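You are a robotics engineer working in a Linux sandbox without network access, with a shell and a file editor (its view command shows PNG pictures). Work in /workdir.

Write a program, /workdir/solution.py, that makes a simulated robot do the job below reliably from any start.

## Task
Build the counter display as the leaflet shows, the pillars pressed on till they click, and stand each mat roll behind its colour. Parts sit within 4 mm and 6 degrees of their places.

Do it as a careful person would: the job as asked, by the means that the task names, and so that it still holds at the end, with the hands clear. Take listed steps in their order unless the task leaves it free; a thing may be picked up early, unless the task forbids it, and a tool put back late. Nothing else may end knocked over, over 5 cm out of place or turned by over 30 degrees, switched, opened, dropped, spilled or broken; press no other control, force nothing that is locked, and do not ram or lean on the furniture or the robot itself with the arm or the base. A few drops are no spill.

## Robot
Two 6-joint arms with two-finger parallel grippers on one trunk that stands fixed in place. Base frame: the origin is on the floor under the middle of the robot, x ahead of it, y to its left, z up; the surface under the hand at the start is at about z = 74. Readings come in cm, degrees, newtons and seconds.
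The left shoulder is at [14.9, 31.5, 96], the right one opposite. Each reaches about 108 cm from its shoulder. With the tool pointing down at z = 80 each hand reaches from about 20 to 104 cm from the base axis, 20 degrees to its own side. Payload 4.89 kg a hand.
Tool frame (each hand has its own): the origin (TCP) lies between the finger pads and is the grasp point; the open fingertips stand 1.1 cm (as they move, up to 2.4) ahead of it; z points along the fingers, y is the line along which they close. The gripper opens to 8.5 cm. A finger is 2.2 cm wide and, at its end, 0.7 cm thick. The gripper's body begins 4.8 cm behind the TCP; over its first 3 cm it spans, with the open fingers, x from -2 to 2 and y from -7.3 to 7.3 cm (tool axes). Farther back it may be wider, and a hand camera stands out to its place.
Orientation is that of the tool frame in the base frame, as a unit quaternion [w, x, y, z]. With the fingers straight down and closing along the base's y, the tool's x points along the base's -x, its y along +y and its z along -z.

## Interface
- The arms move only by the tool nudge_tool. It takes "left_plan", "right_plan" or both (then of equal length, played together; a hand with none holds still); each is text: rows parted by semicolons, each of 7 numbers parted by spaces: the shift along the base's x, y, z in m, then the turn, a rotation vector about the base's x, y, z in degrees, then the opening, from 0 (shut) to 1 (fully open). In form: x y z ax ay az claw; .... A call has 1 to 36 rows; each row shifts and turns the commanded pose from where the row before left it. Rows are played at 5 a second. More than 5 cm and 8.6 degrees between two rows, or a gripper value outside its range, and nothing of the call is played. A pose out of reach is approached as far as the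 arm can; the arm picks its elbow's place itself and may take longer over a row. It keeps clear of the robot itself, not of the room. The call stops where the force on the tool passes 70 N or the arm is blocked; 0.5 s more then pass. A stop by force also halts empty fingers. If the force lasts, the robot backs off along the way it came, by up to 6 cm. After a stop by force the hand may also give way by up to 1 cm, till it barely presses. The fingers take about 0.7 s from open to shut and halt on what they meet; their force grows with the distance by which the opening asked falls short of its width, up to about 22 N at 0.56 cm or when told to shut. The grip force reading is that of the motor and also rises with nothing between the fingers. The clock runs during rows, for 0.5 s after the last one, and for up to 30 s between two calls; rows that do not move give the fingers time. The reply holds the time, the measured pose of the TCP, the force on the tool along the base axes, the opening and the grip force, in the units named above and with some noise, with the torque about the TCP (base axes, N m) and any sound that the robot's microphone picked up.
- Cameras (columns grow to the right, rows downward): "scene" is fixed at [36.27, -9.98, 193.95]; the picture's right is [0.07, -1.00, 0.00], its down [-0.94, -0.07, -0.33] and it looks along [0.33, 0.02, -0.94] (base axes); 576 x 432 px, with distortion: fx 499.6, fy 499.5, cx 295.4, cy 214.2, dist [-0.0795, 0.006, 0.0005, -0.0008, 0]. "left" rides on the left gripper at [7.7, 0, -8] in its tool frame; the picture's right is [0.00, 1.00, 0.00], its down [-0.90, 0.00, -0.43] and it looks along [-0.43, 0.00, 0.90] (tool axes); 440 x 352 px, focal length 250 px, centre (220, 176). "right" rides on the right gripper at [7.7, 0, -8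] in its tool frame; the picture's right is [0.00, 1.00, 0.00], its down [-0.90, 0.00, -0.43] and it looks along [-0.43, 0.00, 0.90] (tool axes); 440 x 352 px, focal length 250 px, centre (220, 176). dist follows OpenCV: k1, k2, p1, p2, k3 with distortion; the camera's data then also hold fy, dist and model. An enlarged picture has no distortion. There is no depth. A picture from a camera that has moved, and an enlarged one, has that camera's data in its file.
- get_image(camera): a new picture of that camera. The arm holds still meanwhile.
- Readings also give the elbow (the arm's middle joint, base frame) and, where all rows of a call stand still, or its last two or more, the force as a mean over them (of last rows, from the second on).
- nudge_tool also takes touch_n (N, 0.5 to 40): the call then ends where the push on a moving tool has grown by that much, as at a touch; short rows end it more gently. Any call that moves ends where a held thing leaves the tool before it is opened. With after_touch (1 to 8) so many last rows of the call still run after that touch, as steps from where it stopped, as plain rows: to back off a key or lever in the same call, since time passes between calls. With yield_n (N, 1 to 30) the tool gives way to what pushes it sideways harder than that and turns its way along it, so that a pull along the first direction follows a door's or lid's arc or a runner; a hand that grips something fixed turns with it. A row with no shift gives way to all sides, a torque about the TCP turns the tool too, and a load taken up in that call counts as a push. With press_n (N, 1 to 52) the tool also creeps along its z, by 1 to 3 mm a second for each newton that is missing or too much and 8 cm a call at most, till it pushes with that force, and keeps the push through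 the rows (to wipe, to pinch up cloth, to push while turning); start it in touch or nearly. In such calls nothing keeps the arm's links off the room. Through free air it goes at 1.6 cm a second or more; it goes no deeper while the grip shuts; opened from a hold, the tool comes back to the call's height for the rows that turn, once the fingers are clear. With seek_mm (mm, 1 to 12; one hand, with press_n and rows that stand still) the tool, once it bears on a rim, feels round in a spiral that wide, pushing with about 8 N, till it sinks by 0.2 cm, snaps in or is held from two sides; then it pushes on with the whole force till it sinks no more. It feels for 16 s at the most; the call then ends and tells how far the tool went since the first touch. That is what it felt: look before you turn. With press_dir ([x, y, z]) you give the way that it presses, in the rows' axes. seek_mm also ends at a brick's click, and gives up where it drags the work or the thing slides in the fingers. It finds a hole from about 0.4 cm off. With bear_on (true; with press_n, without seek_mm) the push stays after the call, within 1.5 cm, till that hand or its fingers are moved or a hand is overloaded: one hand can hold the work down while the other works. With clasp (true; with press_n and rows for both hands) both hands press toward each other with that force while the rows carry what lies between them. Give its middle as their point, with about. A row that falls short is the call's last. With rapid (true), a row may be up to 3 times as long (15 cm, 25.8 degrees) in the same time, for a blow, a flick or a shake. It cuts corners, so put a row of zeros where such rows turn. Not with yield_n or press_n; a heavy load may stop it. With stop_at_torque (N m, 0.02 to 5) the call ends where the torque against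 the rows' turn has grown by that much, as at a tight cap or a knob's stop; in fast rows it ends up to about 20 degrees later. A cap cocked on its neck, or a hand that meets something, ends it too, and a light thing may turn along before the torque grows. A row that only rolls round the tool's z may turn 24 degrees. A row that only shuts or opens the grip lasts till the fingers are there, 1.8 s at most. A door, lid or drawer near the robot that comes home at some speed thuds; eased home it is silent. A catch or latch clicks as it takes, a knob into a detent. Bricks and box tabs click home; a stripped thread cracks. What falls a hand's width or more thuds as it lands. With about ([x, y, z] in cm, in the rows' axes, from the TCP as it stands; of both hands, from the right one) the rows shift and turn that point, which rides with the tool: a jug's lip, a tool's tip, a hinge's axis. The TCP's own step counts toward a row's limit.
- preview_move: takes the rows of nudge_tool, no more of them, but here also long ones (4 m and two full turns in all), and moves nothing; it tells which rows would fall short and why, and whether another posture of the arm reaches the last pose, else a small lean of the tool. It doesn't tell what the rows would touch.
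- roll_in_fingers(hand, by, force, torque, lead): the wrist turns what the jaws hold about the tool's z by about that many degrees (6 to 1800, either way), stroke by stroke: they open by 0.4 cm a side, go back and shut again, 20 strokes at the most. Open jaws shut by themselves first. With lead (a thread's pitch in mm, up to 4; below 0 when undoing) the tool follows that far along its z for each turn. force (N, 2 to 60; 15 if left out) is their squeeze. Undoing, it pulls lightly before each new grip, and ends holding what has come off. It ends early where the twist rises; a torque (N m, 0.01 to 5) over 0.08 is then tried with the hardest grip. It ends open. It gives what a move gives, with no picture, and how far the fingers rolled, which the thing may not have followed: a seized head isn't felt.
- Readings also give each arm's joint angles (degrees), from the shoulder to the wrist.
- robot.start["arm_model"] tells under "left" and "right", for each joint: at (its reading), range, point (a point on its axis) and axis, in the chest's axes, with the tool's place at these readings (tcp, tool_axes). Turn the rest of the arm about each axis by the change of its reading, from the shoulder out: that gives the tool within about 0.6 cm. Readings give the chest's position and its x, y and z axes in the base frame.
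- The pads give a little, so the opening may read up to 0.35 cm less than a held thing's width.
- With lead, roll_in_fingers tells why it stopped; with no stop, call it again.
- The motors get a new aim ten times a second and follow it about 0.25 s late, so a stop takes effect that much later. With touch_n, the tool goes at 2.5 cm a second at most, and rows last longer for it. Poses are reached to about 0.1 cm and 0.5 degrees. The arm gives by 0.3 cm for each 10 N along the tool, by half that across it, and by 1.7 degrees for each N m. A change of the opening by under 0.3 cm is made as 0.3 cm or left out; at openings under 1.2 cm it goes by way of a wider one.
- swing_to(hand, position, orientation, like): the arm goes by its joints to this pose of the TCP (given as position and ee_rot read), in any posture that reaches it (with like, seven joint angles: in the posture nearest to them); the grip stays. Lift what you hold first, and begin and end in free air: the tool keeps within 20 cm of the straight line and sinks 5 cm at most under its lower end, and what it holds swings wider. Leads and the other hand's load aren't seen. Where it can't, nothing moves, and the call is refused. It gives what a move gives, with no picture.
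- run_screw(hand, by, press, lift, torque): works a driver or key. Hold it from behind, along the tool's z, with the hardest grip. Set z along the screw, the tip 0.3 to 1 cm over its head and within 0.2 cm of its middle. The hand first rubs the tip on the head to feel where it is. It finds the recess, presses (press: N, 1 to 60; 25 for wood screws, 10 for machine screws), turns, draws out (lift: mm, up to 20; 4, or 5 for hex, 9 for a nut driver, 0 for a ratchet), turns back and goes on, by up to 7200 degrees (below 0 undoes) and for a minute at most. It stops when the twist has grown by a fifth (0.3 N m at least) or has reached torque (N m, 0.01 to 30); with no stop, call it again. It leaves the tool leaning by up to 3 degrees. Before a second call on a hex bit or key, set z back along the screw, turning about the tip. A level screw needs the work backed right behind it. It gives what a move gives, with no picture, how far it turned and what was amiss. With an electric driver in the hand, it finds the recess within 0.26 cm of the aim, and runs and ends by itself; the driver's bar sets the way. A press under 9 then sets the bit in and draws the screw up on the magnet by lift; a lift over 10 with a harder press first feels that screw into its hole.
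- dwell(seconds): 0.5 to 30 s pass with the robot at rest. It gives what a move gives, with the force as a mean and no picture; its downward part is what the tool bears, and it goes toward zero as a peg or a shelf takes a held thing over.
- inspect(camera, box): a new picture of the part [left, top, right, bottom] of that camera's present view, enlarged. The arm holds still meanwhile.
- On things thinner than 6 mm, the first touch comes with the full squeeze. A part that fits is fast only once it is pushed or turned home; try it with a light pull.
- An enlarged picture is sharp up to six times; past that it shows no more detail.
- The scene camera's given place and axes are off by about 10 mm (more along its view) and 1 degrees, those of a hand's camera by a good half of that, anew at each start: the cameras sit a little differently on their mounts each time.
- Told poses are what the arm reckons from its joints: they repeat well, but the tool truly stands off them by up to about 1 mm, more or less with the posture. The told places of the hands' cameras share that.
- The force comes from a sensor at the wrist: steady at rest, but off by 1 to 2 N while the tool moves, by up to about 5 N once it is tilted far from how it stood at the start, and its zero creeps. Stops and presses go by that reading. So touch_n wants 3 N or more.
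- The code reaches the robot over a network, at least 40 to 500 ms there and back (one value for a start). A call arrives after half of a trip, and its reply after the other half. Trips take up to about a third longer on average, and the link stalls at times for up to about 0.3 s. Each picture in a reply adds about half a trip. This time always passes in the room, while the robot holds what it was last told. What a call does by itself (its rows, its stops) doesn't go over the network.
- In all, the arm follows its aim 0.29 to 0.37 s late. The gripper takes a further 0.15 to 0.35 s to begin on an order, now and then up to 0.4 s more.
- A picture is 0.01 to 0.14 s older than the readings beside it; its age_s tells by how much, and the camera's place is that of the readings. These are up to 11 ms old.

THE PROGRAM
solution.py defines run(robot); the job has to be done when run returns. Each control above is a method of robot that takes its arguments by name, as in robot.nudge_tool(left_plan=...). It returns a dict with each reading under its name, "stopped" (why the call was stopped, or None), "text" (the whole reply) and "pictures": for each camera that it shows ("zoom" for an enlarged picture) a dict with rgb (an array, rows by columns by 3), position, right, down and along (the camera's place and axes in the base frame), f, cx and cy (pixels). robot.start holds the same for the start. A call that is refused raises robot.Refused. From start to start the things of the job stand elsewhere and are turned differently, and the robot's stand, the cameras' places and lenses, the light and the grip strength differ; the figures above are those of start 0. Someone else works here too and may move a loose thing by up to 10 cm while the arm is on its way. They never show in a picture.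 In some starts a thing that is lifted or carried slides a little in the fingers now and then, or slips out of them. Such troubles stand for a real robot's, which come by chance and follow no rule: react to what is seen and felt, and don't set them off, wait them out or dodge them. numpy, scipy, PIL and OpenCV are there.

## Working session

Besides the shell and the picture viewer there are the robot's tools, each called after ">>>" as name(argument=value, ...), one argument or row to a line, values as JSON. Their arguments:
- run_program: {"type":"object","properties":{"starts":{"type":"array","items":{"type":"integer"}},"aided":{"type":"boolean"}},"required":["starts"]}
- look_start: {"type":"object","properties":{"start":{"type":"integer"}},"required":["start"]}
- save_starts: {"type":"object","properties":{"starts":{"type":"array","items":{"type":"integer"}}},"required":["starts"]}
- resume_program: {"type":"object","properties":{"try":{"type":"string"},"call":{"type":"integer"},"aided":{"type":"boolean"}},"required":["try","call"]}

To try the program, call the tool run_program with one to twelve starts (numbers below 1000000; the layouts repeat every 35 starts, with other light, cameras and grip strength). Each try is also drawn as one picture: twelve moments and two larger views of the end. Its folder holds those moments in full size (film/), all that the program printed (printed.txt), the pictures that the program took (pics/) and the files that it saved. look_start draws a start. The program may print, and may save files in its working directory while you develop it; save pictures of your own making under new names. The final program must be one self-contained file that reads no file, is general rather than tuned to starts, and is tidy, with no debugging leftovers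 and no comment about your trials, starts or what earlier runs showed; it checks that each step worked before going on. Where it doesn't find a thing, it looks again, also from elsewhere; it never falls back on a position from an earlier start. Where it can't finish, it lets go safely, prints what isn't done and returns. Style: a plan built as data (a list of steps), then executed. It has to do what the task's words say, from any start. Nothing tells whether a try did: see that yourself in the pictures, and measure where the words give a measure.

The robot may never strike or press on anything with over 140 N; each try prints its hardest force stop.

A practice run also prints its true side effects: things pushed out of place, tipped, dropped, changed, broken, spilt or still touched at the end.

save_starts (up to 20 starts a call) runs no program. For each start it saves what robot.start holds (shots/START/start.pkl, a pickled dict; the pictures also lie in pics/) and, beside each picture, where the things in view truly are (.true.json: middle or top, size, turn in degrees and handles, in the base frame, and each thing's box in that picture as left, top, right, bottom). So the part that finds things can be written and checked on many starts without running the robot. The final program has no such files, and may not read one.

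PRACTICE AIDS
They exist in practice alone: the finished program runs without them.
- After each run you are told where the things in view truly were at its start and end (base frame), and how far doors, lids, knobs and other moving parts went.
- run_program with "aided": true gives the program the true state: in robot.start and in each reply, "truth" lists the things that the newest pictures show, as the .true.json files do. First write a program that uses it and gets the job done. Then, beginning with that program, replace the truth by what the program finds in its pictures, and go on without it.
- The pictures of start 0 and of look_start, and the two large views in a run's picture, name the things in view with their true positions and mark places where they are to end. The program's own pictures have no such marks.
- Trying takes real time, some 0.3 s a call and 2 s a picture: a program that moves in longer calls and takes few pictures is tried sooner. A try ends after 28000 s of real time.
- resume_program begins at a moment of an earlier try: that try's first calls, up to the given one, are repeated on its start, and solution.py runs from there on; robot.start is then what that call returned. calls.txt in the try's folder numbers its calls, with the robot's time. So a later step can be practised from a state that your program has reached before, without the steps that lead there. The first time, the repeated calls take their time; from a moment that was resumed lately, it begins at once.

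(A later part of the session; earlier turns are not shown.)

>>> run_program(
  starts=[95,96,97,98,99,100,101,102,103,104,134,138],
  aided=true,
)

```text
start 95: the program ran to its end; ended at 745 s after 298 calls; force stops 0; side effects: none; picture: runs/051_start95/film.png
truly, at the start (base frame, cm): display base middle [88.5, 5.5, 75.5], turned -143.0 degrees; mat roll middle [83.0, 31.7, 82.1], turned 33.0 degrees; mat roll middle [75.2, 29.2, 82.1], turned 83.0 degrees; header card middle [101.8, 35.9, 83.1], turned -121.0 degrees; mat roll middle [80.4, 39.5, 82.1], turned -117.0 degrees; mat roll middle [80.3, 26.6, 82.1], turned 133.0 degrees; hole deck middle [94.1, -27.4, 75.3], turned 172.0 degrees; mat roll middle [85.6, 36.9, 82.1], turned -67.0 degrees; mat roll middle [77.8, 34.4, 82.1], turned -17.0 degrees; pillar middle [80.1, -10.9, 77.5], turned -120.0 degrees; pillar middle [77.8, -17.2, 77.5], turned -113.0 degrees; pillar middle [73.2, -16.4, 77.5], turned -69.0 degrees; pillar middle [76.2, -27.6, 75.0], turned 9.0 degrees; roll holder middle [80.4, 33.0, 75.6], turned -117.0 degrees
truly, at the end (base frame, cm): display base middle [88.6, 5.5, 75.5], turned -143.0 degrees; mat roll middle [90.8, 12.4, 82.7], turned -80.0 degrees; mat roll middle [94.2, 7.7, 82.7], turned 59.0 degrees; header card middle [92.0, 1.0, 90.1], turned -143.0 degrees; mat roll middle [86.0, 9.0, 82.7], turned -141.0 degrees; mat roll middle [89.5, 4.4, 82.7], turned 110.0 degrees; hole deck middle [88.6, 5.6, 83.3], turned -143.0 degrees; mat roll middle [81.4, 5.5, 82.7], turned -75.0 degrees; mat roll middle [84.8, 0.9, 82.7], turned -40.0 degrees; pillar middle [83.6, -5.2, 79.6], turned -114.0 degrees; pillar middle [93.6, 16.3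, 79.6], turned -92.0 degrees; pillar middle [100.4, 7.2, 79.6], turned -48.0 degrees; pillar middle [76.9, 3.9, 79.6], turned -159.0 degrees
looking round: the pictures of the base do not agree
The display is built.

start 96: the program ran to its end; ended at 995 s after 371 calls; force stops 0; side effects: none; picture: runs/051_start96/film.png
truly, at the start (base frame, cm): display base middle [83.1, -2.8, 75.5], turned 173.0 degrees; mat roll middle [74.2, 26.3, 82.1], turned 65.0 degrees; mat roll middle [68.9, 20.1, 82.1], turned 115.0 degrees; header card middle [86.1, 30.7, 83.1], turned -101.0 degrees; mat roll middle [68.0, 31.6, 82.1], turned -85.0 degrees; mat roll middle [74.7, 20.5, 82.1], turned 165.0 degrees; hole deck middle [86.4, -44.0, 75.3], turned 170.0 degrees; mat roll middle [73.8, 32.1, 82.1], turned -35.0 degrees; mat roll middle [68.5, 25.8, 82.1], turned 15.0 degrees; pillar middle [75.6, -20.0, 75.0], turned 88.0 degrees; pillar middle [67.2, -21.9, 75.0], turned 166.0 degrees; pillar middle [74.4, -29.4, 75.0], turned 56.0 degrees; pillar middle [62.5, -38.3, 75.0], turned -62.0 degrees; roll holder middle [71.3, 26.1, 75.6], turned -85.0 degrees
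truly, at the end (base frame, cm): display base middle [83.1, -2.5, 75.5], turned 171.0 degrees; mat roll middle [89.5, 0.7, 82.7], turned 130.0 degrees; mat roll middle [88.5, -4.9, 82.7], turned 90.0 degrees; header card middle [86.1, 30.7, 83.1], turned -101.0 degrees; mat roll middle [83.8, 1.7, 82.7], turned -95.0 degrees; mat roll middle [82.8, -4.0, 82.7], turned 155.0 degrees; hole deck middle [83.1, -2.5, 83.3], turned 171.0 degrees; mat roll middle [77.1, -3.2, 82.7], turned -60.0 degrees; mat roll middle [89.0, 8.8, 75.6], turned -98.0 degrees; pillar middle [71.9, -6.5, 79.6], turned 126.0 degrees; pillar middle [73.7, 4.8, 79.6], turned -179.0 degrees; pillar middle [94.3, 1.5, 79.6], turned -160.0 degrees
pillar 4 on its stud: the pillar is not where it was
the back purple roll: the purple roll has slipped out of the fingers
the front purple roll: the fingers did not take the purple roll along
the front purple roll: the fingers did not take the purple roll along
the front purple roll: the fingers did not take the purple roll along
the front purple roll: the fingers did not take the purple roll along
the front purple roll: the fingers did not take the purple roll along
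gave up on the front purple roll
Not done: the front purple roll, the header card in its slot

start 97: the program ran to its end; ended at 600 s after 267 calls; force stops 0; side effects: none; picture: runs/051_start97/film.png
truly, at the start (base frame, cm): display base middle [81.8, -0.3, 75.5], turned 178.0 degrees; mat roll middle [74.7, 22.0, 82.1], turned 48.0 degrees; mat roll middle [67.9, 17.5, 82.1], turned 98.0 degrees; header card middle [89.3, 32.3, 83.1], turned -78.0 degrees; mat roll middle [70.2, 28.9, 82.1], turned -102.0 degrees; mat roll middle [73.6, 16.3, 82.1], turned 148.0 degrees; hole deck middle [83.6, -39.2, 75.3], turned 91.0 degrees; mat roll middle [75.9, 27.7, 82.1], turned -52.0 degrees; mat roll middle [69.0, 23.2, 82.1], turned -2.0 degrees; pillar middle [71.3, -20.3, 77.5], turned -122.0 degrees; pillar middle [61.2, -9.0, 77.5], turned -77.0 degrees; pillar middle [78.8, -14.4, 77.5], turned -78.0 degrees; pillar middle [68.4, -27.2, 77.5], turned -79.0 degrees; roll holder middle [71.9, 22.6, 75.6], turned -102.0 degrees; card holder middle [89.3, 32.3, 75.7], turned -78.0 degrees
truly, at the end (base frame, cm): display base middle [81.8, -0.3, 75.5], turned 178.0 degrees; mat roll middle [87.7, 3.5, 82.7], turned -115.0 degrees; mat roll middle [87.5, -2.2, 82.7], turned 81.0 degrees; header card middle [81.5, -6.1, 90.1], turned -2.0 degrees; mat roll middle [82.0, 3.8, 82.7], turned -89.0 degrees; mat roll middle [81.7, -1.9, 82.7], turned 132.0 degrees; hole deck middle [81.8, -0.4, 83.3], turned 178.0 degrees; mat roll middle [75.8, -1.8, 82.7], turned -65.0 degrees; mat roll middle [76.2, 4.1, 82.7], turned -49.0 degrees; pillar middle [71.2, -5.7, 79.6], turned -124.0 degrees; pillar middle [71.6, 5.7, 79.6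], turned -64.0 degrees; pillar middle [92.4, 5.0, 79.6], turned -65.0 degrees; pillar middle [92.0, -6.4, 79.6], turned -66.0 degrees
The display is built.

start 98: the program ran to its end; ended at 728 s after 277 calls; force stops 0; side effects: none; picture: runs/051_start98/film.png
truly, at the start (base frame, cm): display base middle [83.6, 3.1, 75.5], turned -1.0 degrees; mat roll middle [83.6, 30.7, 82.1], turned 78.0 degrees; mat roll middle [79.8, 23.4, 82.1], turned 128.0 degrees; header card middle [95.2, 35.4, 83.1], turned -92.0 degrees; mat roll middle [76.3, 34.4, 82.1], turned -72.0 degrees; mat roll middle [85.4, 25.1, 82.1], turned 178.0 degrees; hole deck middle [89.1, -28.7, 75.3], turned -87.0 degrees; mat roll middle [81.8, 36.2, 82.1], turned -22.0 degrees; mat roll middle [78.1, 28.9, 82.1], turned 28.0 degrees; pillar middle [80.7, -11.8, 75.0], turned 150.0 degrees; pillar middle [69.7, -16.0, 75.0], turned 3.0 degrees; pillar middle [74.7, -24.1, 77.5], turned -89.0 degrees; pillar middle [73.9, -35.4, 75.0], turned -24.0 degrees
truly, at the end (base frame, cm): display base middle [83.6, 3.1, 75.5], turned 0.0 degrees; mat roll middle [77.8, -1.1, 82.7], turned 62.0 degrees; mat roll middle [77.8, 4.7, 82.7], turned 83.0 degrees; header card middle [83.7, 8.8, 90.1], turned 180.0 degrees; mat roll middle [83.5, -1.0, 82.7], turned -88.0 degrees; mat roll middle [83.6, 4.8, 82.7], turned 73.0 degrees; hole deck middle [83.6, 3.1, 83.3], turned 0.0 degrees; mat roll middle [89.3, -1.0, 82.7], turned 82.0 degrees; mat roll middle [89.4, 4.7, 82.7], turned 13.0 degrees; pillar middle [73.1, -2.6, 79.6], turned -166.0 degrees; pillar middle [73.2, 8.8, 79.6], turned -97.0 degrees; pillar middle [94.0, 8.7, 79.6], turned -74.0 degrees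; pillar middle [93.9, -2.7, 79.6], turned -166.0 degrees
pillar 3 on its stud: the pillar is not where it was
The display is built.

start 99: the program ran to its end; ended at 814 s after 306 calls; force stops 0; side effects: none; picture: runs/051_start99/film.png
truly, at the start (base frame, cm): display base middle [87.7, 11.2, 75.5], turned 1.0 degrees; mat roll middle [86.7, 33.7, 82.1], turned 47.0 degrees; mat roll middle [79.8, 29.3, 82.1], turned 97.0 degrees; header card middle [109.2, 33.9, 83.1], turned -105.0 degrees; mat roll middle [82.4, 40.6, 82.1], turned -103.0 degrees; mat roll middle [85.4, 28.0, 82.1], turned 147.0 degrees; hole deck middle [94.9, -24.7, 75.3], turned 175.0 degrees; mat roll middle [88.1, 39.3, 82.1], turned -53.0 degrees; mat roll middle [81.1, 35.0, 82.1], turned -3.0 degrees; pillar middle [79.6, -6.8, 75.0], turned 172.0 degrees; pillar middle [76.1, -14.1, 75.0], turned 154.0 degrees; pillar middle [78.7, -21.0, 77.5], turned -128.0 degrees; pillar middle [77.2, -27.7, 77.5], turned -114.0 degrees
truly, at the end (base frame, cm): display base middle [87.6, 11.3, 75.5], turned 1.0 degrees; mat roll middle [81.6, 12.8, 82.7], turned 3.0 degrees; mat roll middle [81.8, 6.9, 82.7], turned 83.0 degrees; header card middle [87.3, 16.9, 90.1], turned -179.0 degrees; mat roll middle [87.6, 7.0, 82.7], turned -132.0 degrees; mat roll middle [87.6, 12.8, 82.7], turned 73.0 degrees; hole deck middle [87.5, 11.2, 83.3], turned 1.0 degrees; mat roll middle [93.5, 7.1, 82.7], turned -22.0 degrees; mat roll middle [93.2, 13.0, 82.7], turned 13.0 degrees; pillar middle [77.3, 5.3, 79.6], turned -149.0 degrees; pillar middle [77.1, 16.7, 79.6], turned -148.0 degrees; pillar middle [98.1, 5.8, 79.6], turned -98.0 degrees
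The display is built.

start 100: the program ran to its end; ended at 654 s after 301 calls; force stops 0; side effects: none; picture: runs/051_start100/film.png
truly, at the start (base frame, cm): display base middle [83.6, 4.6, 75.5], turned -90.0 degrees; mat roll middle [79.3, 33.0, 82.1], turned 27.0 degrees; mat roll middle [71.3, 31.3, 82.1], turned 77.0 degrees; header card middle [104.5, 31.7, 83.1], turned -87.0 degrees; mat roll middle [77.5, 41.0, 82.1], turned -123.0 degrees; mat roll middle [76.2, 28.1, 82.1], turned 127.0 degrees; hole deck middle [89.8, -25.5, 75.3], turned 15.0 degrees; mat roll middle [82.4, 37.9, 82.1], turned -73.0 degrees; mat roll middle [74.4, 36.1, 82.1], turned -23.0 degrees; pillar middle [70.3, -7.1, 75.0], turned -85.0 degrees; pillar middle [73.0, -14.6, 77.5], turned -120.0 degrees; pillar middle [68.5, -16.4, 77.5], turned -77.0 degrees; pillar middle [69.4, -31.4, 77.5], turned -59.0 degrees
truly, at the end (base frame, cm): display base middle [85.0, 4.7, 75.5], turned -84.0 degrees; mat roll middle [80.2, 10.1, 82.7], turned -11.0 degrees; mat roll middle [85.9, 10.8, 82.7], turned 39.0 degrees; header card middle [90.6, 5.4, 90.1], turned -83.0 degrees; mat roll middle [86.7, 4.9, 82.7], turned -176.0 degrees; mat roll middle [80.8, 4.2, 82.7], turned 74.0 degrees; hole deck middle [85.0, 4.7, 83.3], turned -83.0 degrees; mat roll middle [81.4, -1.4, 82.7], turned -141.0 degrees; mat roll middle [87.2, -0.7, 82.7], turned -63.0 degrees; pillar middle [80.5, -6.2, 79.6], turned -24.0 degrees; pillar middle [91.8, -5.0, 79.6], turned -113.0 degrees; pillar middle [89.5, 15.7, 79.6], turned -55.0 degrees; pillar middle [78.2, 14.4, 79.6], turned -23.0 degrees
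pillar 4 on its stud: the pillar has shifted too far in the fingers
The display is built.

start 101: the program ran to its end; ended at 672 s after 273 calls; force stops 0; side effects: none; picture: runs/051_start101/film.png
truly, at the start (base frame, cm): display base middle [81.0, 11.3, 75.5], turned 102.0 degrees; mat roll middle [72.2, 37.2, 82.1], turned 51.0 degrees; mat roll middle [65.5, 32.4, 82.1], turned 101.0 degrees; header card middle [84.8, 43.2, 83.1], turned -102.0 degrees; mat roll middle [67.3, 43.9, 82.1], turned -99.0 degrees; mat roll middle [71.3, 31.5, 82.1], turned 151.0 degrees; hole deck middle [84.4, -19.7, 75.3], turned 73.0 degrees; mat roll middle [73.1, 43.0, 82.1], turned -49.0 degrees; mat roll middle [66.4, 38.1, 82.1], turned 1.0 degrees; pillar middle [64.3, -4.0, 75.0], turned -146.0 degrees; pillar middle [63.9, -10.7, 77.5], turned -94.0 degrees; pillar middle [61.5, -14.6, 77.5], turned -70.0 degrees; pillar middle [66.7, -18.0, 75.0], turned -73.0 degrees; roll holder middle [69.3, 37.7, 75.6], turned -99.0 degrees; card holder middle [84.8, 43.2, 75.7], turned -102.0 degrees
truly, at the end (base frame, cm): display base middle [81.0, 11.3, 75.5], turned 101.0 degrees; mat roll middle [80.5, 5.4, 82.7], turned -87.0 degrees; mat roll middle [86.2, 6.5, 82.7], turned 52.0 degrees; header card middle [75.4, 10.2, 90.1], turned 102.0 degrees; mat roll middle [79.5, 11.1, 82.7], turned 167.0 degrees; mat roll middle [85.2, 12.3, 82.7], turned 88.0 degrees; hole deck middle [81.0, 11.4, 83.3], turned 102.0 degrees; mat roll middle [83.9, 17.9, 82.7], turned -98.0 degrees; mat roll middle [78.2, 16.8, 82.7], turned -47.0 degrees; pillar middle [77.4, 0.0, 79.6], turned 161.0 degrees; pillar middle [84.5, 22.7, 79.6], turned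 -7.0 degrees; pillar middle [88.6, 2.3, 79.6], turned -59.0 degrees; pillar middle [73.3, 20.4, 79.6], turned -140.0 degrees
The display is built.

start 102: the program ran to its end; ended at 602 s after 258 calls; force stops 0; side effects: none; picture: runs/051_start102/film.png
truly, at the start (base frame, cm): display base middle [83.7, -0.6, 75.5], turned -95.0 degrees; mat roll middle [89.5, 23.7, 82.1], turned 50.0 degrees; mat roll middle [82.8, 19.0, 82.1], turned 100.0 degrees; header card middle [102.1, 24.0, 83.1], turned -76.0 degrees; mat roll middle [84.7, 30.4, 82.1], turned -100.0 degrees; mat roll middle [88.5, 18.0, 82.1], turned 150.0 degrees; hole deck middle [92.5, -29.7, 75.3], turned -173.0 degrees; mat roll middle [90.4, 29.4, 82.1], turned -50.0 degrees; mat roll middle [83.7, 24.7, 82.1], turned 0.0 degrees; pillar middle [85.8, -16.7, 77.5], turned -73.0 degrees; pillar middle [77.2, -17.7, 77.5], turned -86.0 degrees; pillar middle [71.8, -24.5, 77.5], turned -75.0 degrees; pillar middle [75.6, -33.4, 77.5], turned -123.0 degrees; roll holder middle [86.6, 24.2, 75.6], turned -100.0 degrees
truly, at the end (base frame, cm): display base middle [83.6, -0.6, 75.5], turned -98.0 degrees; mat roll middle [80.3, 5.9, 82.7], turned -3.0 degrees; mat roll middle [86.0, 5.1, 82.7], turned 17.0 degrees; header card middle [89.2, -1.2, 90.1], turned -98.0 degrees; mat roll middle [85.3, -0.8, 82.7], turned 148.0 degrees; mat roll middle [79.4, 0.1, 82.7], turned 67.0 degrees; hole deck middle [83.6, -0.5, 83.3], turned -98.0 degrees; mat roll middle [84.3, -6.4, 82.7], turned -27.0 degrees; mat roll middle [78.8, -5.6, 82.7], turned -23.0 degrees; pillar middle [76.5, -10.1, 79.6], turned -81.0 degrees; pillar middle [90.6, 9.0, 79.6], turned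 -34.0 degrees; pillar middle [79.3, 10.5, 79.6], turned -45.0 degrees; pillar middle [87.8, -11.6, 79.6], turned -117.0 degrees
The display is built.

start 103: the program ran to its end; ended at 674 s after 278 calls; force stops 0; side effects: none; picture: runs/051_start103/film.png
truly, at the start (base frame, cm): display base middle [83.8, -6.7, 75.5], turned -180.0 degrees; mat roll middle [79.1, 17.3, 82.1], turned 57.0 degrees; mat roll middle [73.0, 11.8, 82.1], turned 107.0 degrees; header card middle [95.6, 24.6, 83.1], turned -86.0 degrees; mat roll middle [73.6, 23.4, 82.1], turned -93.0 degrees; mat roll middle [78.8, 11.5, 82.1], turned 157.0 degrees; hole deck middle [93.4, -36.3, 75.3], turned -89.0 degrees; mat roll middle [79.4, 23.1, 82.1], turned -43.0 degrees; mat roll middle [73.3, 17.6, 82.1], turned 7.0 degrees; pillar middle [75.6, -19.5, 75.0], turned 7.0 degrees; pillar middle [68.9, -18.2, 77.5], turned -118.0 degrees; pillar middle [79.0, -36.2, 77.5], turned -80.0 degrees; pillar middle [74.4, -29.3, 75.0], turned -13.0 degrees
truly, at the end (base frame, cm): display base middle [83.8, -6.7, 75.5], turned -180.0 degrees; mat roll middle [89.5, -2.5, 82.7], turned 63.0 degrees; mat roll middle [89.5, -8.2, 82.7], turned 77.0 degrees; header card middle [83.8, -12.4, 90.1], turned 0.0 degrees; mat roll middle [83.8, -2.5, 82.7], turned -90.0 degrees; mat roll middle [83.7, -8.3, 82.7], turned 143.0 degrees; hole deck middle [83.8, -6.7, 83.3], turned -180.0 degrees; mat roll middle [77.9, -2.3, 82.7], turned -88.0 degrees; mat roll middle [78.0, -8.3, 82.7], turned -8.0 degrees; pillar middle [73.4, -12.5, 79.6], turned -165.0 degrees; pillar middle [94.1, -0.9, 79.6], turned -118.0 degrees; pillar middle [94.2, -12.3, 79.6],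 turned -65.0 degrees; pillar middle [73.3, -1.1, 79.6], turned -166.0 degrees
The display is built.

start 104: the program ran to its end; ended at 664 s after 255 calls; force stops 0; side effects: none; picture: runs/051_start104/film.png
truly, at the start (base frame, cm): display base middle [77.7, 5.1, 75.5], turned -5.0 degrees; mat roll middle [73.6, 25.9, 82.1], turned 38.0 degrees; mat roll middle [66.0, 22.7, 82.1], turned 88.0 degrees; header card middle [91.7, 26.7, 83.1], turned -105.0 degrees; mat roll middle [70.4, 33.5, 82.1], turned -112.0 degrees; mat roll middle [71.4, 20.5, 82.1], turned 138.0 degrees; hole deck middle [79.6, -32.2, 75.3], turned -97.0 degrees; mat roll middle [75.8, 31.3, 82.1], turned -62.0 degrees; mat roll middle [68.2, 28.1, 82.1], turned -12.0 degrees; pillar middle [75.8, -14.2, 75.0], turned 32.0 degrees; pillar middle [64.7, -14.1, 77.5], turned -100.0 degrees; pillar middle [65.1, -23.9, 77.5], turned -115.0 degrees; pillar middle [65.5, -32.1, 77.5], turned -106.0 degrees; roll holder middle [70.9, 27.0, 75.6], turned -112.0 degrees
truly, at the end (base frame, cm): display base middle [77.7, 5.1, 75.5], turned -5.0 degrees; mat roll middle [71.5, 1.4, 82.7], turned 18.0 degrees; mat roll middle [71.9, 7.2, 82.7], turned 38.0 degrees; header card middle [78.1, 10.8, 90.1], turned 175.0 degrees; mat roll middle [77.2, 0.8, 82.7], turned -132.0 degrees; mat roll middle [77.8, 6.7, 82.7], turned -32.0 degrees; hole deck middle [77.6, 5.1, 83.3], turned -5.0 degrees; mat roll middle [83.5, 6.3, 82.7], turned -53.0 degrees; mat roll middle [82.9, 0.5, 82.7], turned -64.0 degrees; pillar middle [66.8, 0.4, 79.6], turned -154.0 degrees; pillar middle [87.5, -1.5, 79.6], turned -90.0 degrees; pillar middle [67.8, 11.7, 79.6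], turned -90.0 degrees; pillar middle [88.6, 9.9, 79.6], turned -81.0 degrees
The display is built.

start 134: the program ran to its end; ended at 686 s after 299 calls; force stops 0; side effects: none; picture: runs/051_start134/film.png
truly, at the start (base frame, cm): display base middle [87.7, 11.2, 75.5], turned 1.0 degrees; mat roll middle [86.7, 33.7, 82.1], turned 47.0 degrees; mat roll middle [79.8, 29.3, 82.1], turned 97.0 degrees; header card middle [109.2, 33.9, 83.1], turned -105.0 degrees; mat roll middle [82.4, 40.6, 82.1], turned -103.0 degrees; mat roll middle [85.4, 28.0, 82.1], turned 147.0 degrees; hole deck middle [94.9, -24.7, 75.3], turned 175.0 degrees; mat roll middle [88.1, 39.3, 82.1], turned -53.0 degrees; mat roll middle [81.1, 35.0, 82.1], turned -3.0 degrees; pillar middle [79.6, -6.8, 75.0], turned 172.0 degrees; pillar middle [76.1, -14.1, 75.0], turned 154.0 degrees; pillar middle [78.7, -21.0, 77.5], turned -128.0 degrees; pillar middle [77.2, -27.7, 77.5], turned -114.0 degrees; roll holder middle [83.9, 34.3, 75.6], turned -103.0 degrees
truly, at the end (base frame, cm): display base middle [87.6, 11.2, 75.5], turned 1.0 degrees; mat roll middle [81.9, 12.6, 82.7], turned 2.0 degrees; mat roll middle [82.0, 6.9, 82.7], turned 83.0 degrees; header card middle [87.4, 16.8, 90.1], turned -178.0 degrees; mat roll middle [87.7, 6.9, 82.7], turned -131.0 degrees; mat roll middle [87.5, 12.8, 82.7], turned 73.0 degrees; hole deck middle [87.6, 11.2, 83.3], turned 2.0 degrees; mat roll middle [93.3, 13.0, 82.7], turned -51.0 degrees; mat roll middle [93.5, 7.2, 82.7], turned 43.0 degrees; pillar middle [77.4, 5.3, 79.6], turned -149.0 degrees; pillar middle [77.1, 16.7, 79.6], turned -147.0 degrees; pillar middle [98.2, 5.8, 79.6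], turned -98.0 degrees
The display is built.

start 138: the program ran to its end; ended at 619 s after 283 calls; force stops 0; side effects: none; picture: runs/051_start138/film.png
truly, at the start (base frame, cm): display base middle [83.8, -6.7, 75.5], turned -180.0 degrees; mat roll middle [79.1, 17.3, 82.1], turned 57.0 degrees; mat roll middle [73.0, 11.8, 82.1], turned 107.0 degrees; header card middle [95.6, 24.6, 83.1], turned -86.0 degrees; mat roll middle [73.6, 23.4, 82.1], turned -93.0 degrees; mat roll middle [78.8, 11.5, 82.1], turned 157.0 degrees; hole deck middle [93.4, -36.3, 75.3], turned -89.0 degrees; mat roll middle [79.4, 23.1, 82.1], turned -43.0 degrees; mat roll middle [73.3, 17.6, 82.1], turned 7.0 degrees; pillar middle [75.6, -19.5, 75.0], turned 7.0 degrees; pillar middle [68.9, -18.2, 77.5], turned -118.0 degrees; pillar middle [79.0, -36.2, 77.5], turned -80.0 degrees; pillar middle [74.4, -29.3, 75.0], turned -13.0 degrees; roll holder middle [76.2, 17.5, 75.6], turned -93.0 degrees; card holder middle [95.6, 24.6, 75.7], turned -86.0 degrees
truly, at the end (base frame, cm): display base middle [83.5, -6.9, 75.5], turned -179.0 degrees; mat roll middle [89.2, -2.8, 82.7], turned 57.0 degrees; mat roll middle [89.3, -8.4, 82.7], turned 77.0 degrees; header card middle [83.6, -12.6, 90.1], turned 1.0 degrees; mat roll middle [83.5, -2.7, 82.7], turned -92.0 degrees; mat roll middle [83.6, -8.4, 82.7], turned 142.0 degrees; hole deck middle [83.5, -6.9, 83.3], turned -179.0 degrees; mat roll middle [77.6, -2.7, 82.7], turned -88.0 degrees; mat roll middle [77.7, -8.7, 82.7], turned -7.0 degrees; pillar middle [73.2, -12.7, 79.6], turned -164.0 degrees; pillar middle [94.0, -12.4, 79.6], turned -118.0 degrees; pillar middle [93.9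, -1.0, 79.6], turned -64.0 degrees; pillar middle [73.1, -1.3, 79.6], turned -165.0 degrees
The display is built.
```

```bash
cd /workdir && ls && cat runs/051_start96/log.txt | tail -120
```

```text
__pycache__
cal0.py
cal1.py
cal2.py
cal3.py
cardset.pkl
col0.py
col1.py
dev.py
e1.py
e2.py
e3.py
e4.py
e5.py
e50.py
e51.py
e52.py
e53.py
e54.py
e55.py
e56.py
e57.py
e58.py
e6.py
e60.py
e61.py
e62.py
e63.py
e64.py
ed.py
exp1.py
fake.py
final_v1.py
fit0.py
hold.py
inject.py
l2.py
l3.py
labelset.pkl
lay.py
lib0.py
mc.py
mc1.txt
mc2.py
mk.sh
mkdev.sh
mkinj.sh
mont.py
o0.txt
o1.txt
o2.txt
ov0.py
pics
rollset.pkl
runs
sheet.py
shots
show.py
sm.py
solution.py
src
src_019
src_025
src_035
src_038
src_039
src_041
src_042
src_044
src_045
st.py
st2.py
start0
supset.pkl
t1.py
t10.py
t11.py
t12.py
t13.py
t14.py
t15.py
t16.py
t17.py
t18.py
t19.py
t2.py
t20.py
t21.py
t22.py
t23.py
t24.py
t25.py
t26.py
t27.py
t28.py
t29.py
t3.py
t30.py
t31.py
t32.py
t33.py
t34.py
t35.py
t36.py
t37.py
t38.py
t39.py
t4.py
t40.py
t41.py
t42.py
t43.py
t44.py
t45.py
t46.py
t47.py
t48.py
t49.py
t5.py
t50.py
t51.py
t52.py
t53.py
t54.py
t6.py
t60.py
t61.py
t62.py
t63.py
t64.py
t65.py
t66.py
t67.py
t68.py
t69.py
t7.py
t70.py
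t71.py
t72.py
t73.py
t74.py
t75.py
t76.py
t77.py
t78.py
t79.py
t8.py
t80.py
t81.py
t82.py
t83.py
t9.py
tab.py
truth.py
v
v.sh
wrap.py
x0.npy
z.py
 226.7 #87    sight True pic 27 inhand [-.01 0 -.02] [-.02 -.03 .02] sup 0.92 carrier [-.30 .06] -0.23 sup 0.55 err [.13 .38 .08] tilt 0.3/1 | err [.23 .42 0] yaw -0.1
 228.5 #89    sight True pic 28 inhand [.02 0 0] [.05 -.02 -.05] sup 0.90 carrier [.29 -.03] 0.15 sup 0.47 err [.08 .29 .09] tilt 0.3/1 | err [.52 .39 0] yaw 0.0
 230.4 #91    sight True pic 29 inhand [0 0 -.01] [-.06 -.05 .05] sup 0.92 carrier [.01 -.02] 0.00 sup 0.53 err [.09 .32 .07] tilt 0.3/1 | err [.53 .37 0] yaw 0.0
 234.0 #93    . r 9    p [72.62, 3.76, 82.46] F [3.0, -0.5, 0.4] gap 2.0
 244.3 #94    . r SEEK stopped in row 3 (right hand): it sank and bears again, or is held from two sides; the commanded pose is now the measured one heard snap p [71.98, 3.66, 81.41] F [3.4, -1.2, 1.1] gap 2.0
 244.3 #94   press_home -> True
 249.1 #97  STEP pillar 4 on its stud
 255.1 #99     settle pillar True pic 30 moved [0 0 0] sup 0.94 err [-.13 -.03 0] tilt 90.0/90
 255.1 #99    examine -> 
 268.2 #101   PICK pillar left grip 10 tilt 45 at [70.52 -22.80 75] cost 0.8
 268.2 #102    settle pillar False pic 31 moved [0 0 0] sup 0.00 err [2.17 -5.23 0] tilt 90.0/90
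 268.2 #102    !! pick_up Trouble the pillar is not where it was
 268.2 #102 free_hands -> 
 309.9 #116   settle pillar False pic 32 moved [0 0 0] sup 0.00 err [2.17 -5.23 0] tilt 90.0/90
 309.9 #116  LOCATE True base* 0.87 pill* 0.90 pill* 0.88 pill* 0.89 deck 0.99 leaf 0.80 card 0.85 red  0.70 pink 0.74 purp 0.64 red  0.67 pink 0.70 purp 0.68 roll 0.93 pill 0.95
 309.9 #116 STEP pillar 4 on its stud
 329.1 #119    settle pillar True pic 38 moved [0 0 0] sup 0.92 err [-.16 -.13 0] tilt 90.0/90
 329.1 #119   examine -> 
 339.5 #121   PICK pillar right grip 10 tilt 45 at [66.59 -13.81 75] cost 0.3
 339.5 #122    settle pillar True pic 39 moved [.22 .33 0] sup 0.95 err [.07 .19 0] tilt 90.0/90
 343.9 #124    . r 5 None   p [63.82, -18.48, 76.64] F [1.8, -1.1, -0.2] gap 3.77
 354.4 #129   sight True pic 40 inhand [.06 .14 -.06] [.12 .12 -.25] sup 0.91 carrier [.27 .38] -0.47 sup 0.65 err [.12 .27 .07] tilt 0.4/0 | err [.11 .30 0] yaw -0.4
 356.8 #131   sight True pic 41 inhand [.04 0 .04] [0 .10 .01] sup 0.92 carrier [-.03 -.04] 0.19 sup 0.63 err [.07 .30 0] tilt 0.2/0 | err [.08 .26 0] yaw -0.2
 360.5 #133   . r 9    p [70.76, -7.55, 82.45] F [2.4, -0.2, -1.2] gap 2.0
 378.7 #134   . r SEEK None   p [70.88, -6.98, 81.6] F [-2.5, 3.4, 8.4] gap 2.0
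 380.5 #135   . r 20    p [70.92, -6.98, 81.57] F [-2.1, 0.7, 3.5] gap 2.0
 380.5 #135  press_home -> False
 385.3 #139   CHECK pic 42 lean [.98 -3.33] sup 0.94 carrier 0.59 err [.04 .26 -.15] tilt 0.0/0
 391.8 #143   . r 4    p [71.16, -6.63, 85.72] F [2.2, -2.0, 1.3] gap 0.0
 394.2 #144    . r 28  heard snap p [71.08, -6.68, 85.59] F [2.2, -0.8, 2.1] gap 0.0
 394.2 #144   press_home -> True
 397.2 #146  press_with_fingertips -> 
 397.2 #147   CHECK pic 43 lean [-.78 -.38] sup 0.95 carrier 0.60 err [.11 .37 -.05] tilt 0.0/0
 397.2 #147 STEP the deck on the pillars
 402.0 #148   PICK deck right grip 21 tilt -0 at [86.20 -43.99 74] cost 0.0
 402.0 #149    settle deck True pic 44 moved [.07 .13 0] sup 0.96 err [-.13 .14 0] yaw -0.4 tilt 0.0/0
 406.4 #151    . r 5 None   p [85.18, -49.51, 77.18] F [0.0, -0.3, 0.3] gap 3.49
 420.2 #158   sight True pic 45 inhand [.01 .04 -.03] [-.13 .06 .43] sup 0.83 carrier [-.25 -.31] -0.01 sup 0.95 err [-.16 .02 .07] yaw -0.1 tilt 0.3/0 | err [-.15 -.03 0] yaw -0.5
 423.4 #161   sight True pic 47 inhand [.01 -.01 .02] [-.09 .09 .01] sup 0.92 carrier [.02 0] 0.01 sup 0.96 err [-.14 .01 .01] yaw -0.2 tilt 0.4/0 | err [-.12 -.03 0] yaw -0.4
 428.2 #163   . r 6    p [82.06, -8.16, 85.14] F [-0.7, 0.1, 1.2] gap 1.48
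 428.2 #165   sight True pic 49 inhand [.04 0 -.15] [.07 .16 .06] sup 0.94 carrier [-.09 -.08] -0.15 sup 0.85 err [-.13 .06 .11] yaw -0.7 tilt 0.2/0 | err [-.21 -.11 0] yaw -0.6
 435.5 #170   CHECK pic 51 lean [.20 .37] sup 0.85 carrier 0.85 err [-.12 -.01 0] yaw -0.2 tilt 0.0/0
 435.5 #170 STEP the back red roll
 445.3 #172   PICK red roll right grip 4 tilt 20 at [68.90 20.05 74.60] cost 0.0
 445.3 #173    settle red roll True pic 53 moved [-.09 .31 0] sup 0.83 err [-.09 .26 0] tilt 0.0/0
 449.6 #175    . r 5 None   p [68.67, 20.09, 88.33] F [0.8, -0.5, 0.5] gap 4.72
 458.8 #180   sight True pic 54 inhand [.18 .13 .18] [.21 .29 -.07] sup 0.64 carrier [.09 .24] -0.21 sup 0.97 err [.01 .29 -.11] tilt 0.7/1 | err [-.03 .23 0] yaw -0.4
 461.6 #182   sight True pic 55 inhand [0 -.01 -.03] [-.04 -.07 .02] sup 0.63 carrier [0 .01] 0.01 sup 0.97 err [.06 .22 -.07] tilt 0.1/0 | err [-.03 .24 0] yaw -0.4
 468.8 #184   . r 6    p [88.32, -5.02, 88.98] F [1.2, -0.6, 1.3] gap 2.67
 474.0 #188   CHECK pic 56 lean [-.98 -.82] sup 0.78 carrier 0.96 err [-.09 .01 0] tilt 0.0/1
 474.0 #188 STEP the front red roll
 485.5 #190   PICK red roll left grip 5 tilt 20 at [74.24 26.24 74.60] cost 0.3
 485.5 #191    settle red roll True pic 57 moved [-.02 .05 0] sup 0.84 err [.01 -.01 0] tilt 0.0/0
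 490.1 #193    . l 5 None   p [74.47, 26.63, 89.59] F [0.5, -1.2, 0.6] gap 4.72
 500.5 #198   sight True pic 58 inhand [-.03 -.01 .05] [-.08 -.18 .01] sup 0.75 carrier [.08 -.28] -0.11 sup 0.96 err [.06 -.13 -.06] tilt 0.2/0 | err [.02 -.05 0] yaw -0.5
 503.5 #200   sight True pic 59 inhand [-.05 0 .12] [-.06 .18 .02] sup 0.68 carrier [.02 -.02] -0.08 sup 0.96 err [.09 -.21 -.14] tilt 0.2/0 | err [.05 -.07 0] yaw -0.6
 510.8 #202   . l 6    p [89.25, 0.94, 90.28] F [0.1, -0.9, 0.6] gap 2.67
 515.8 #206   CHECK pic 60 lean [.05 .30] sup 0.86 carrier 0.96 err [.02 -.15 0] tilt 0.0/0
 515.8 #206 STEP the back pink roll
 529.8 #208   PICK pink roll right grip 4 tilt 20 at [74.66 20.47 74.60] cost 0.0
 529.8 #209    settle pink roll True pic 61 moved [-.02 .33 0] sup 0.69 err [-.06 .30 0] tilt 0.0/0
 534.1 #211    . r 5 None   p [74.47, 20.66, 88.35] F [0.6, -1.1, 0.4] gap 4.72
 542.5 #216   sight True pic 62 inhand [.21 .11 -.05] [.19 .15 -.10] sup 0.73 carrier [0 .28] -0.08 sup 0.97 err [0 .16 .11] tilt 0.4/0 | err [.01 .23 0] yaw -0.4
 544.7 #218   sight True pic 63 inhand [.02 0 0] [.01 -.06 .04] sup 0.73 carrier [-.05 0] 0.01 sup 0.97 err [-.10 .18 .11] tilt 0.5/0 | err [-.04 .23 0] yaw -0.4
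 551.0 #220   . r 6    p [82.69, -4.03, 88.99] F [0.6, -1.3, 1.4] gap 2.65
 556.2 #224   CHECK pic 64 lean [-1.32 -.29] sup 0.77 carrier 0.95 err [-.01 .04 0] tilt 0.0/0
 556.2 #224 STEP the front pink roll
 566.3 #226   PICK pink roll left grip 4 tilt 20 at [68.02 31.58 74.60] cost 0.1
 566.3 #227    settle pink roll True pic 65 moved [-.04 .05 0] sup 0.81 err [-.02 -.07 0] tilt 0.0/0
 570.8 #229    . l 5 None   p [67.79, 31.84, 88.36] F [-0.8, -1.7, -0.4] gap 4.76
 581.1 #234   sight True pic 66 inhand [-.09 -.03 -.03] [-.11 .02 .03] sup 0.81 carrier [.11 -.31] -0.07 sup 0.97 err [.03 -.08 .09] tilt 0.1/0 | err [.06 -.10 0] yaw -0.5
 583.3 #236   sight True pic 67 inhand [.01 0 -.02] [-.04 -.07 0] sup 0.76 carrier [.03 0] -0.05 sup 0.96 err [-.02 -.10 .13] tilt 0.1/0 | err [.09 -.10 0] yaw -0.5
 589.6 #238   . l 6    p [83.75, 1.72, 89.06] F [0.3, -1.2, 0.7] gap 2.67
 594.7 #242   CHECK pic 68 lean [-.46 1.03] sup 0.85 carrier 0.93 err [-.02 -.23 0] tilt 0.0/0
 594.7 #242 STEP the back purple roll
 598.8 #243   PICK purple roll left grip 4 tilt 20 at [68.45 25.79 74.60] cost 0.0
 598.8 #244    settle purple roll True pic 69 moved [-.02 .07 0] sup 0.78 err [.03 -.04 0] tilt 0.0/0
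 603.4 #246    . l 5 None   p [68.13, 25.81, 88.34] F [-0.6, -0.8, -0.5] gap 4.76
 610.9 #250     . l None stopped in row 10 (left hand): the held thing left the tool; the commanded pose is now the measured one heard thud p [77.07, 0.52, 104.91] F [-1.1, -0.9, -0.6] gap 0.0
 610.9 #250     !! travel Trouble the purple roll has slipped out of the fingers
 610.9 #250 free_hands -> 
 650.7 #264  LOCATE True base* 0.33 pill* 0.18 pill* 0.68 pill* 0.46 pill* 0.58 deck* 0.96 red * 0.72 red * 0.75 pink* 0.78 pink* 0.77 leaf 0.78 card 0.82 purp 0.67 roll 0.97 purp 0.56
 650.7 #264 STEP the back purple roll
 669.3 #265   PICK purple roll left grip 5 tilt 20 at [73.82 32.01 74.60] cost 0.0
 669.3 #266    settle purple roll True pic 76 moved [-.05 .10 0] sup 0.66 err [-.03 .01 0] tilt 0.0/0
 673.6 #268    . l 5 None   p [73.28, 32.14, 89.57] F [-0.6, -0.5, -0.2] gap 4.72
 682.8 #273   sight True pic 77 inhand [-.13 -.01 .18] [0 .03 .04] sup 0.69 carrier [.17 .02] 0.21 sup 0.93 err [.08 -.04 -.18] tilt 0.1/0 | err [.09 0 0] yaw -0.3
 690.4 #275   . l 6    p [76.74, -2.98, 90.31] F [-1.2, -1.4, 0.7] gap 2.72
 695.2 #279   CHECK pic 78 lean [-.32 .66] sup 0.80 carrier 0.96 err [.05 -.15 0] tilt 0.0/0
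 695.2 #279 STEP the front purple roll
 707.5 #281     settle purple roll True pic 79 moved [.18 .09 0] sup 0.72 err [.04 -.01 0] tilt 90.0/90
 710.8 #283     . l 4    p [89.23, 8.5, 79.46] F [0.3, -0.7, 0.6] gap 0.0
 720.6 #286     !! drag Trouble the fingers did not take the purple roll along
 720.6 #286 free_hands -> 
 760.7 #300  LOCATE True base* 0.32 pill* 0.18 pill* 0.61 pill* 0.56 pill* 0.69 deck* 0.95 red * 0.74 red * 0.72 pink* 0.79 pink* 0.77 purp* 0.72 leaf 0.78 card 0.87 roll 0.98 purp 0.58
 760.7 #300 STEP the front purple roll
 775.8 #302     settle purple roll True pic 86 moved [.13 .07 0] sup 0.82 err [-.02 -.04 0] tilt 90.0/90
 779.1 #304     . l 4    p [89.1, 8.56, 79.5] F [-0.1, -0.5, 0.2] gap 0.0
 787.7 #307     !! drag Trouble the fingers did not take the purple roll along
 787.7 #307 free_hands -> 
 827.3 #321  LOCATE True base* 0.29 pill* 0.18 pill* 0.54 pill* 0.57 pill* 0.60 deck* 0.96 red * 0.70 red * 0.74 pink* 0.79 pink* 0.76 purp* 0.70 leaf 0.78 card 0.83 roll 0.97 purp 0.59
 827.3 #321 STEP the front purple roll
 843.5 #323     settle purple roll True pic 93 moved [.18 .01 0] sup 0.75 err [.03 -.08 0] tilt 90.0/90
 846.9 #325     . l 4    p [89.13, 8.58, 79.48] F [0.6, -0.6, -0.2] gap 0.0
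 855.2 #328     !! drag Trouble the fingers did not take the purple roll along
 855.2 #328 free_hands -> 
 895.2 #342  LOCATE True base* 0.33 pill* 0.18 pill* 0.61 pill* 0.57 pill* 0.66 deck* 0.96 red * 0.74 red * 0.72 pink* 0.78 pink* 0.77 purp* 0.71 leaf 0.78 card 0.83 roll 0.98 purp 0.57
 895.2 #342 STEP the front purple roll
 910.1 #344     settle purple roll True pic 100 moved [.09 .12 0] sup 0.78 err [-.05 -.05 0] tilt 90.0/90
 913.4 #346     . l 4    p [89.1, 8.67, 79.53] F [0.2, -0.6, 1.3] gap 0.0
 921.8 #349     !! drag Trouble the fingers did not take the purple roll along
 921.8 #349 free_hands -> 
 961.7 #363  LOCATE True base* 0.32 pill* 0.18 pill* 0.61 pill* 0.59 pill* 0.61 deck* 0.95 red * 0.75 red * 0.71 pink* 0.77 pink* 0.77 purp* 0.70 leaf 0.77 card 0.84 roll 0.97 purp 0.59
 961.7 #363 STEP the front purple roll
 977.8 #365     settle purple roll True pic 107 moved [.17 .07 0] sup 0.73 err [0 -.06 0] tilt 90.0/90
 981.1 #367     . l 4    p [89.16, 8.66, 79.53] F [-0.3, -0.8, 1.1] gap 0.0
 989.5 #370     !! drag Trouble the fingers did not take the purple roll along
 989.5 #370 free_hands -> 
 995.0 #371 FINAL card 28.52/0 deck 0.00/0 pill 0.06/0 pill 0.06/0 pill 0.07/0 pill 0.07/0 roll 0.03/0 roll 0.04/0 roll 0.07/0 roll 0.09/0 roll 0.12/0 roll 10.67/90
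 995.0 #371 END real 751s cpu 150s pics 108
```

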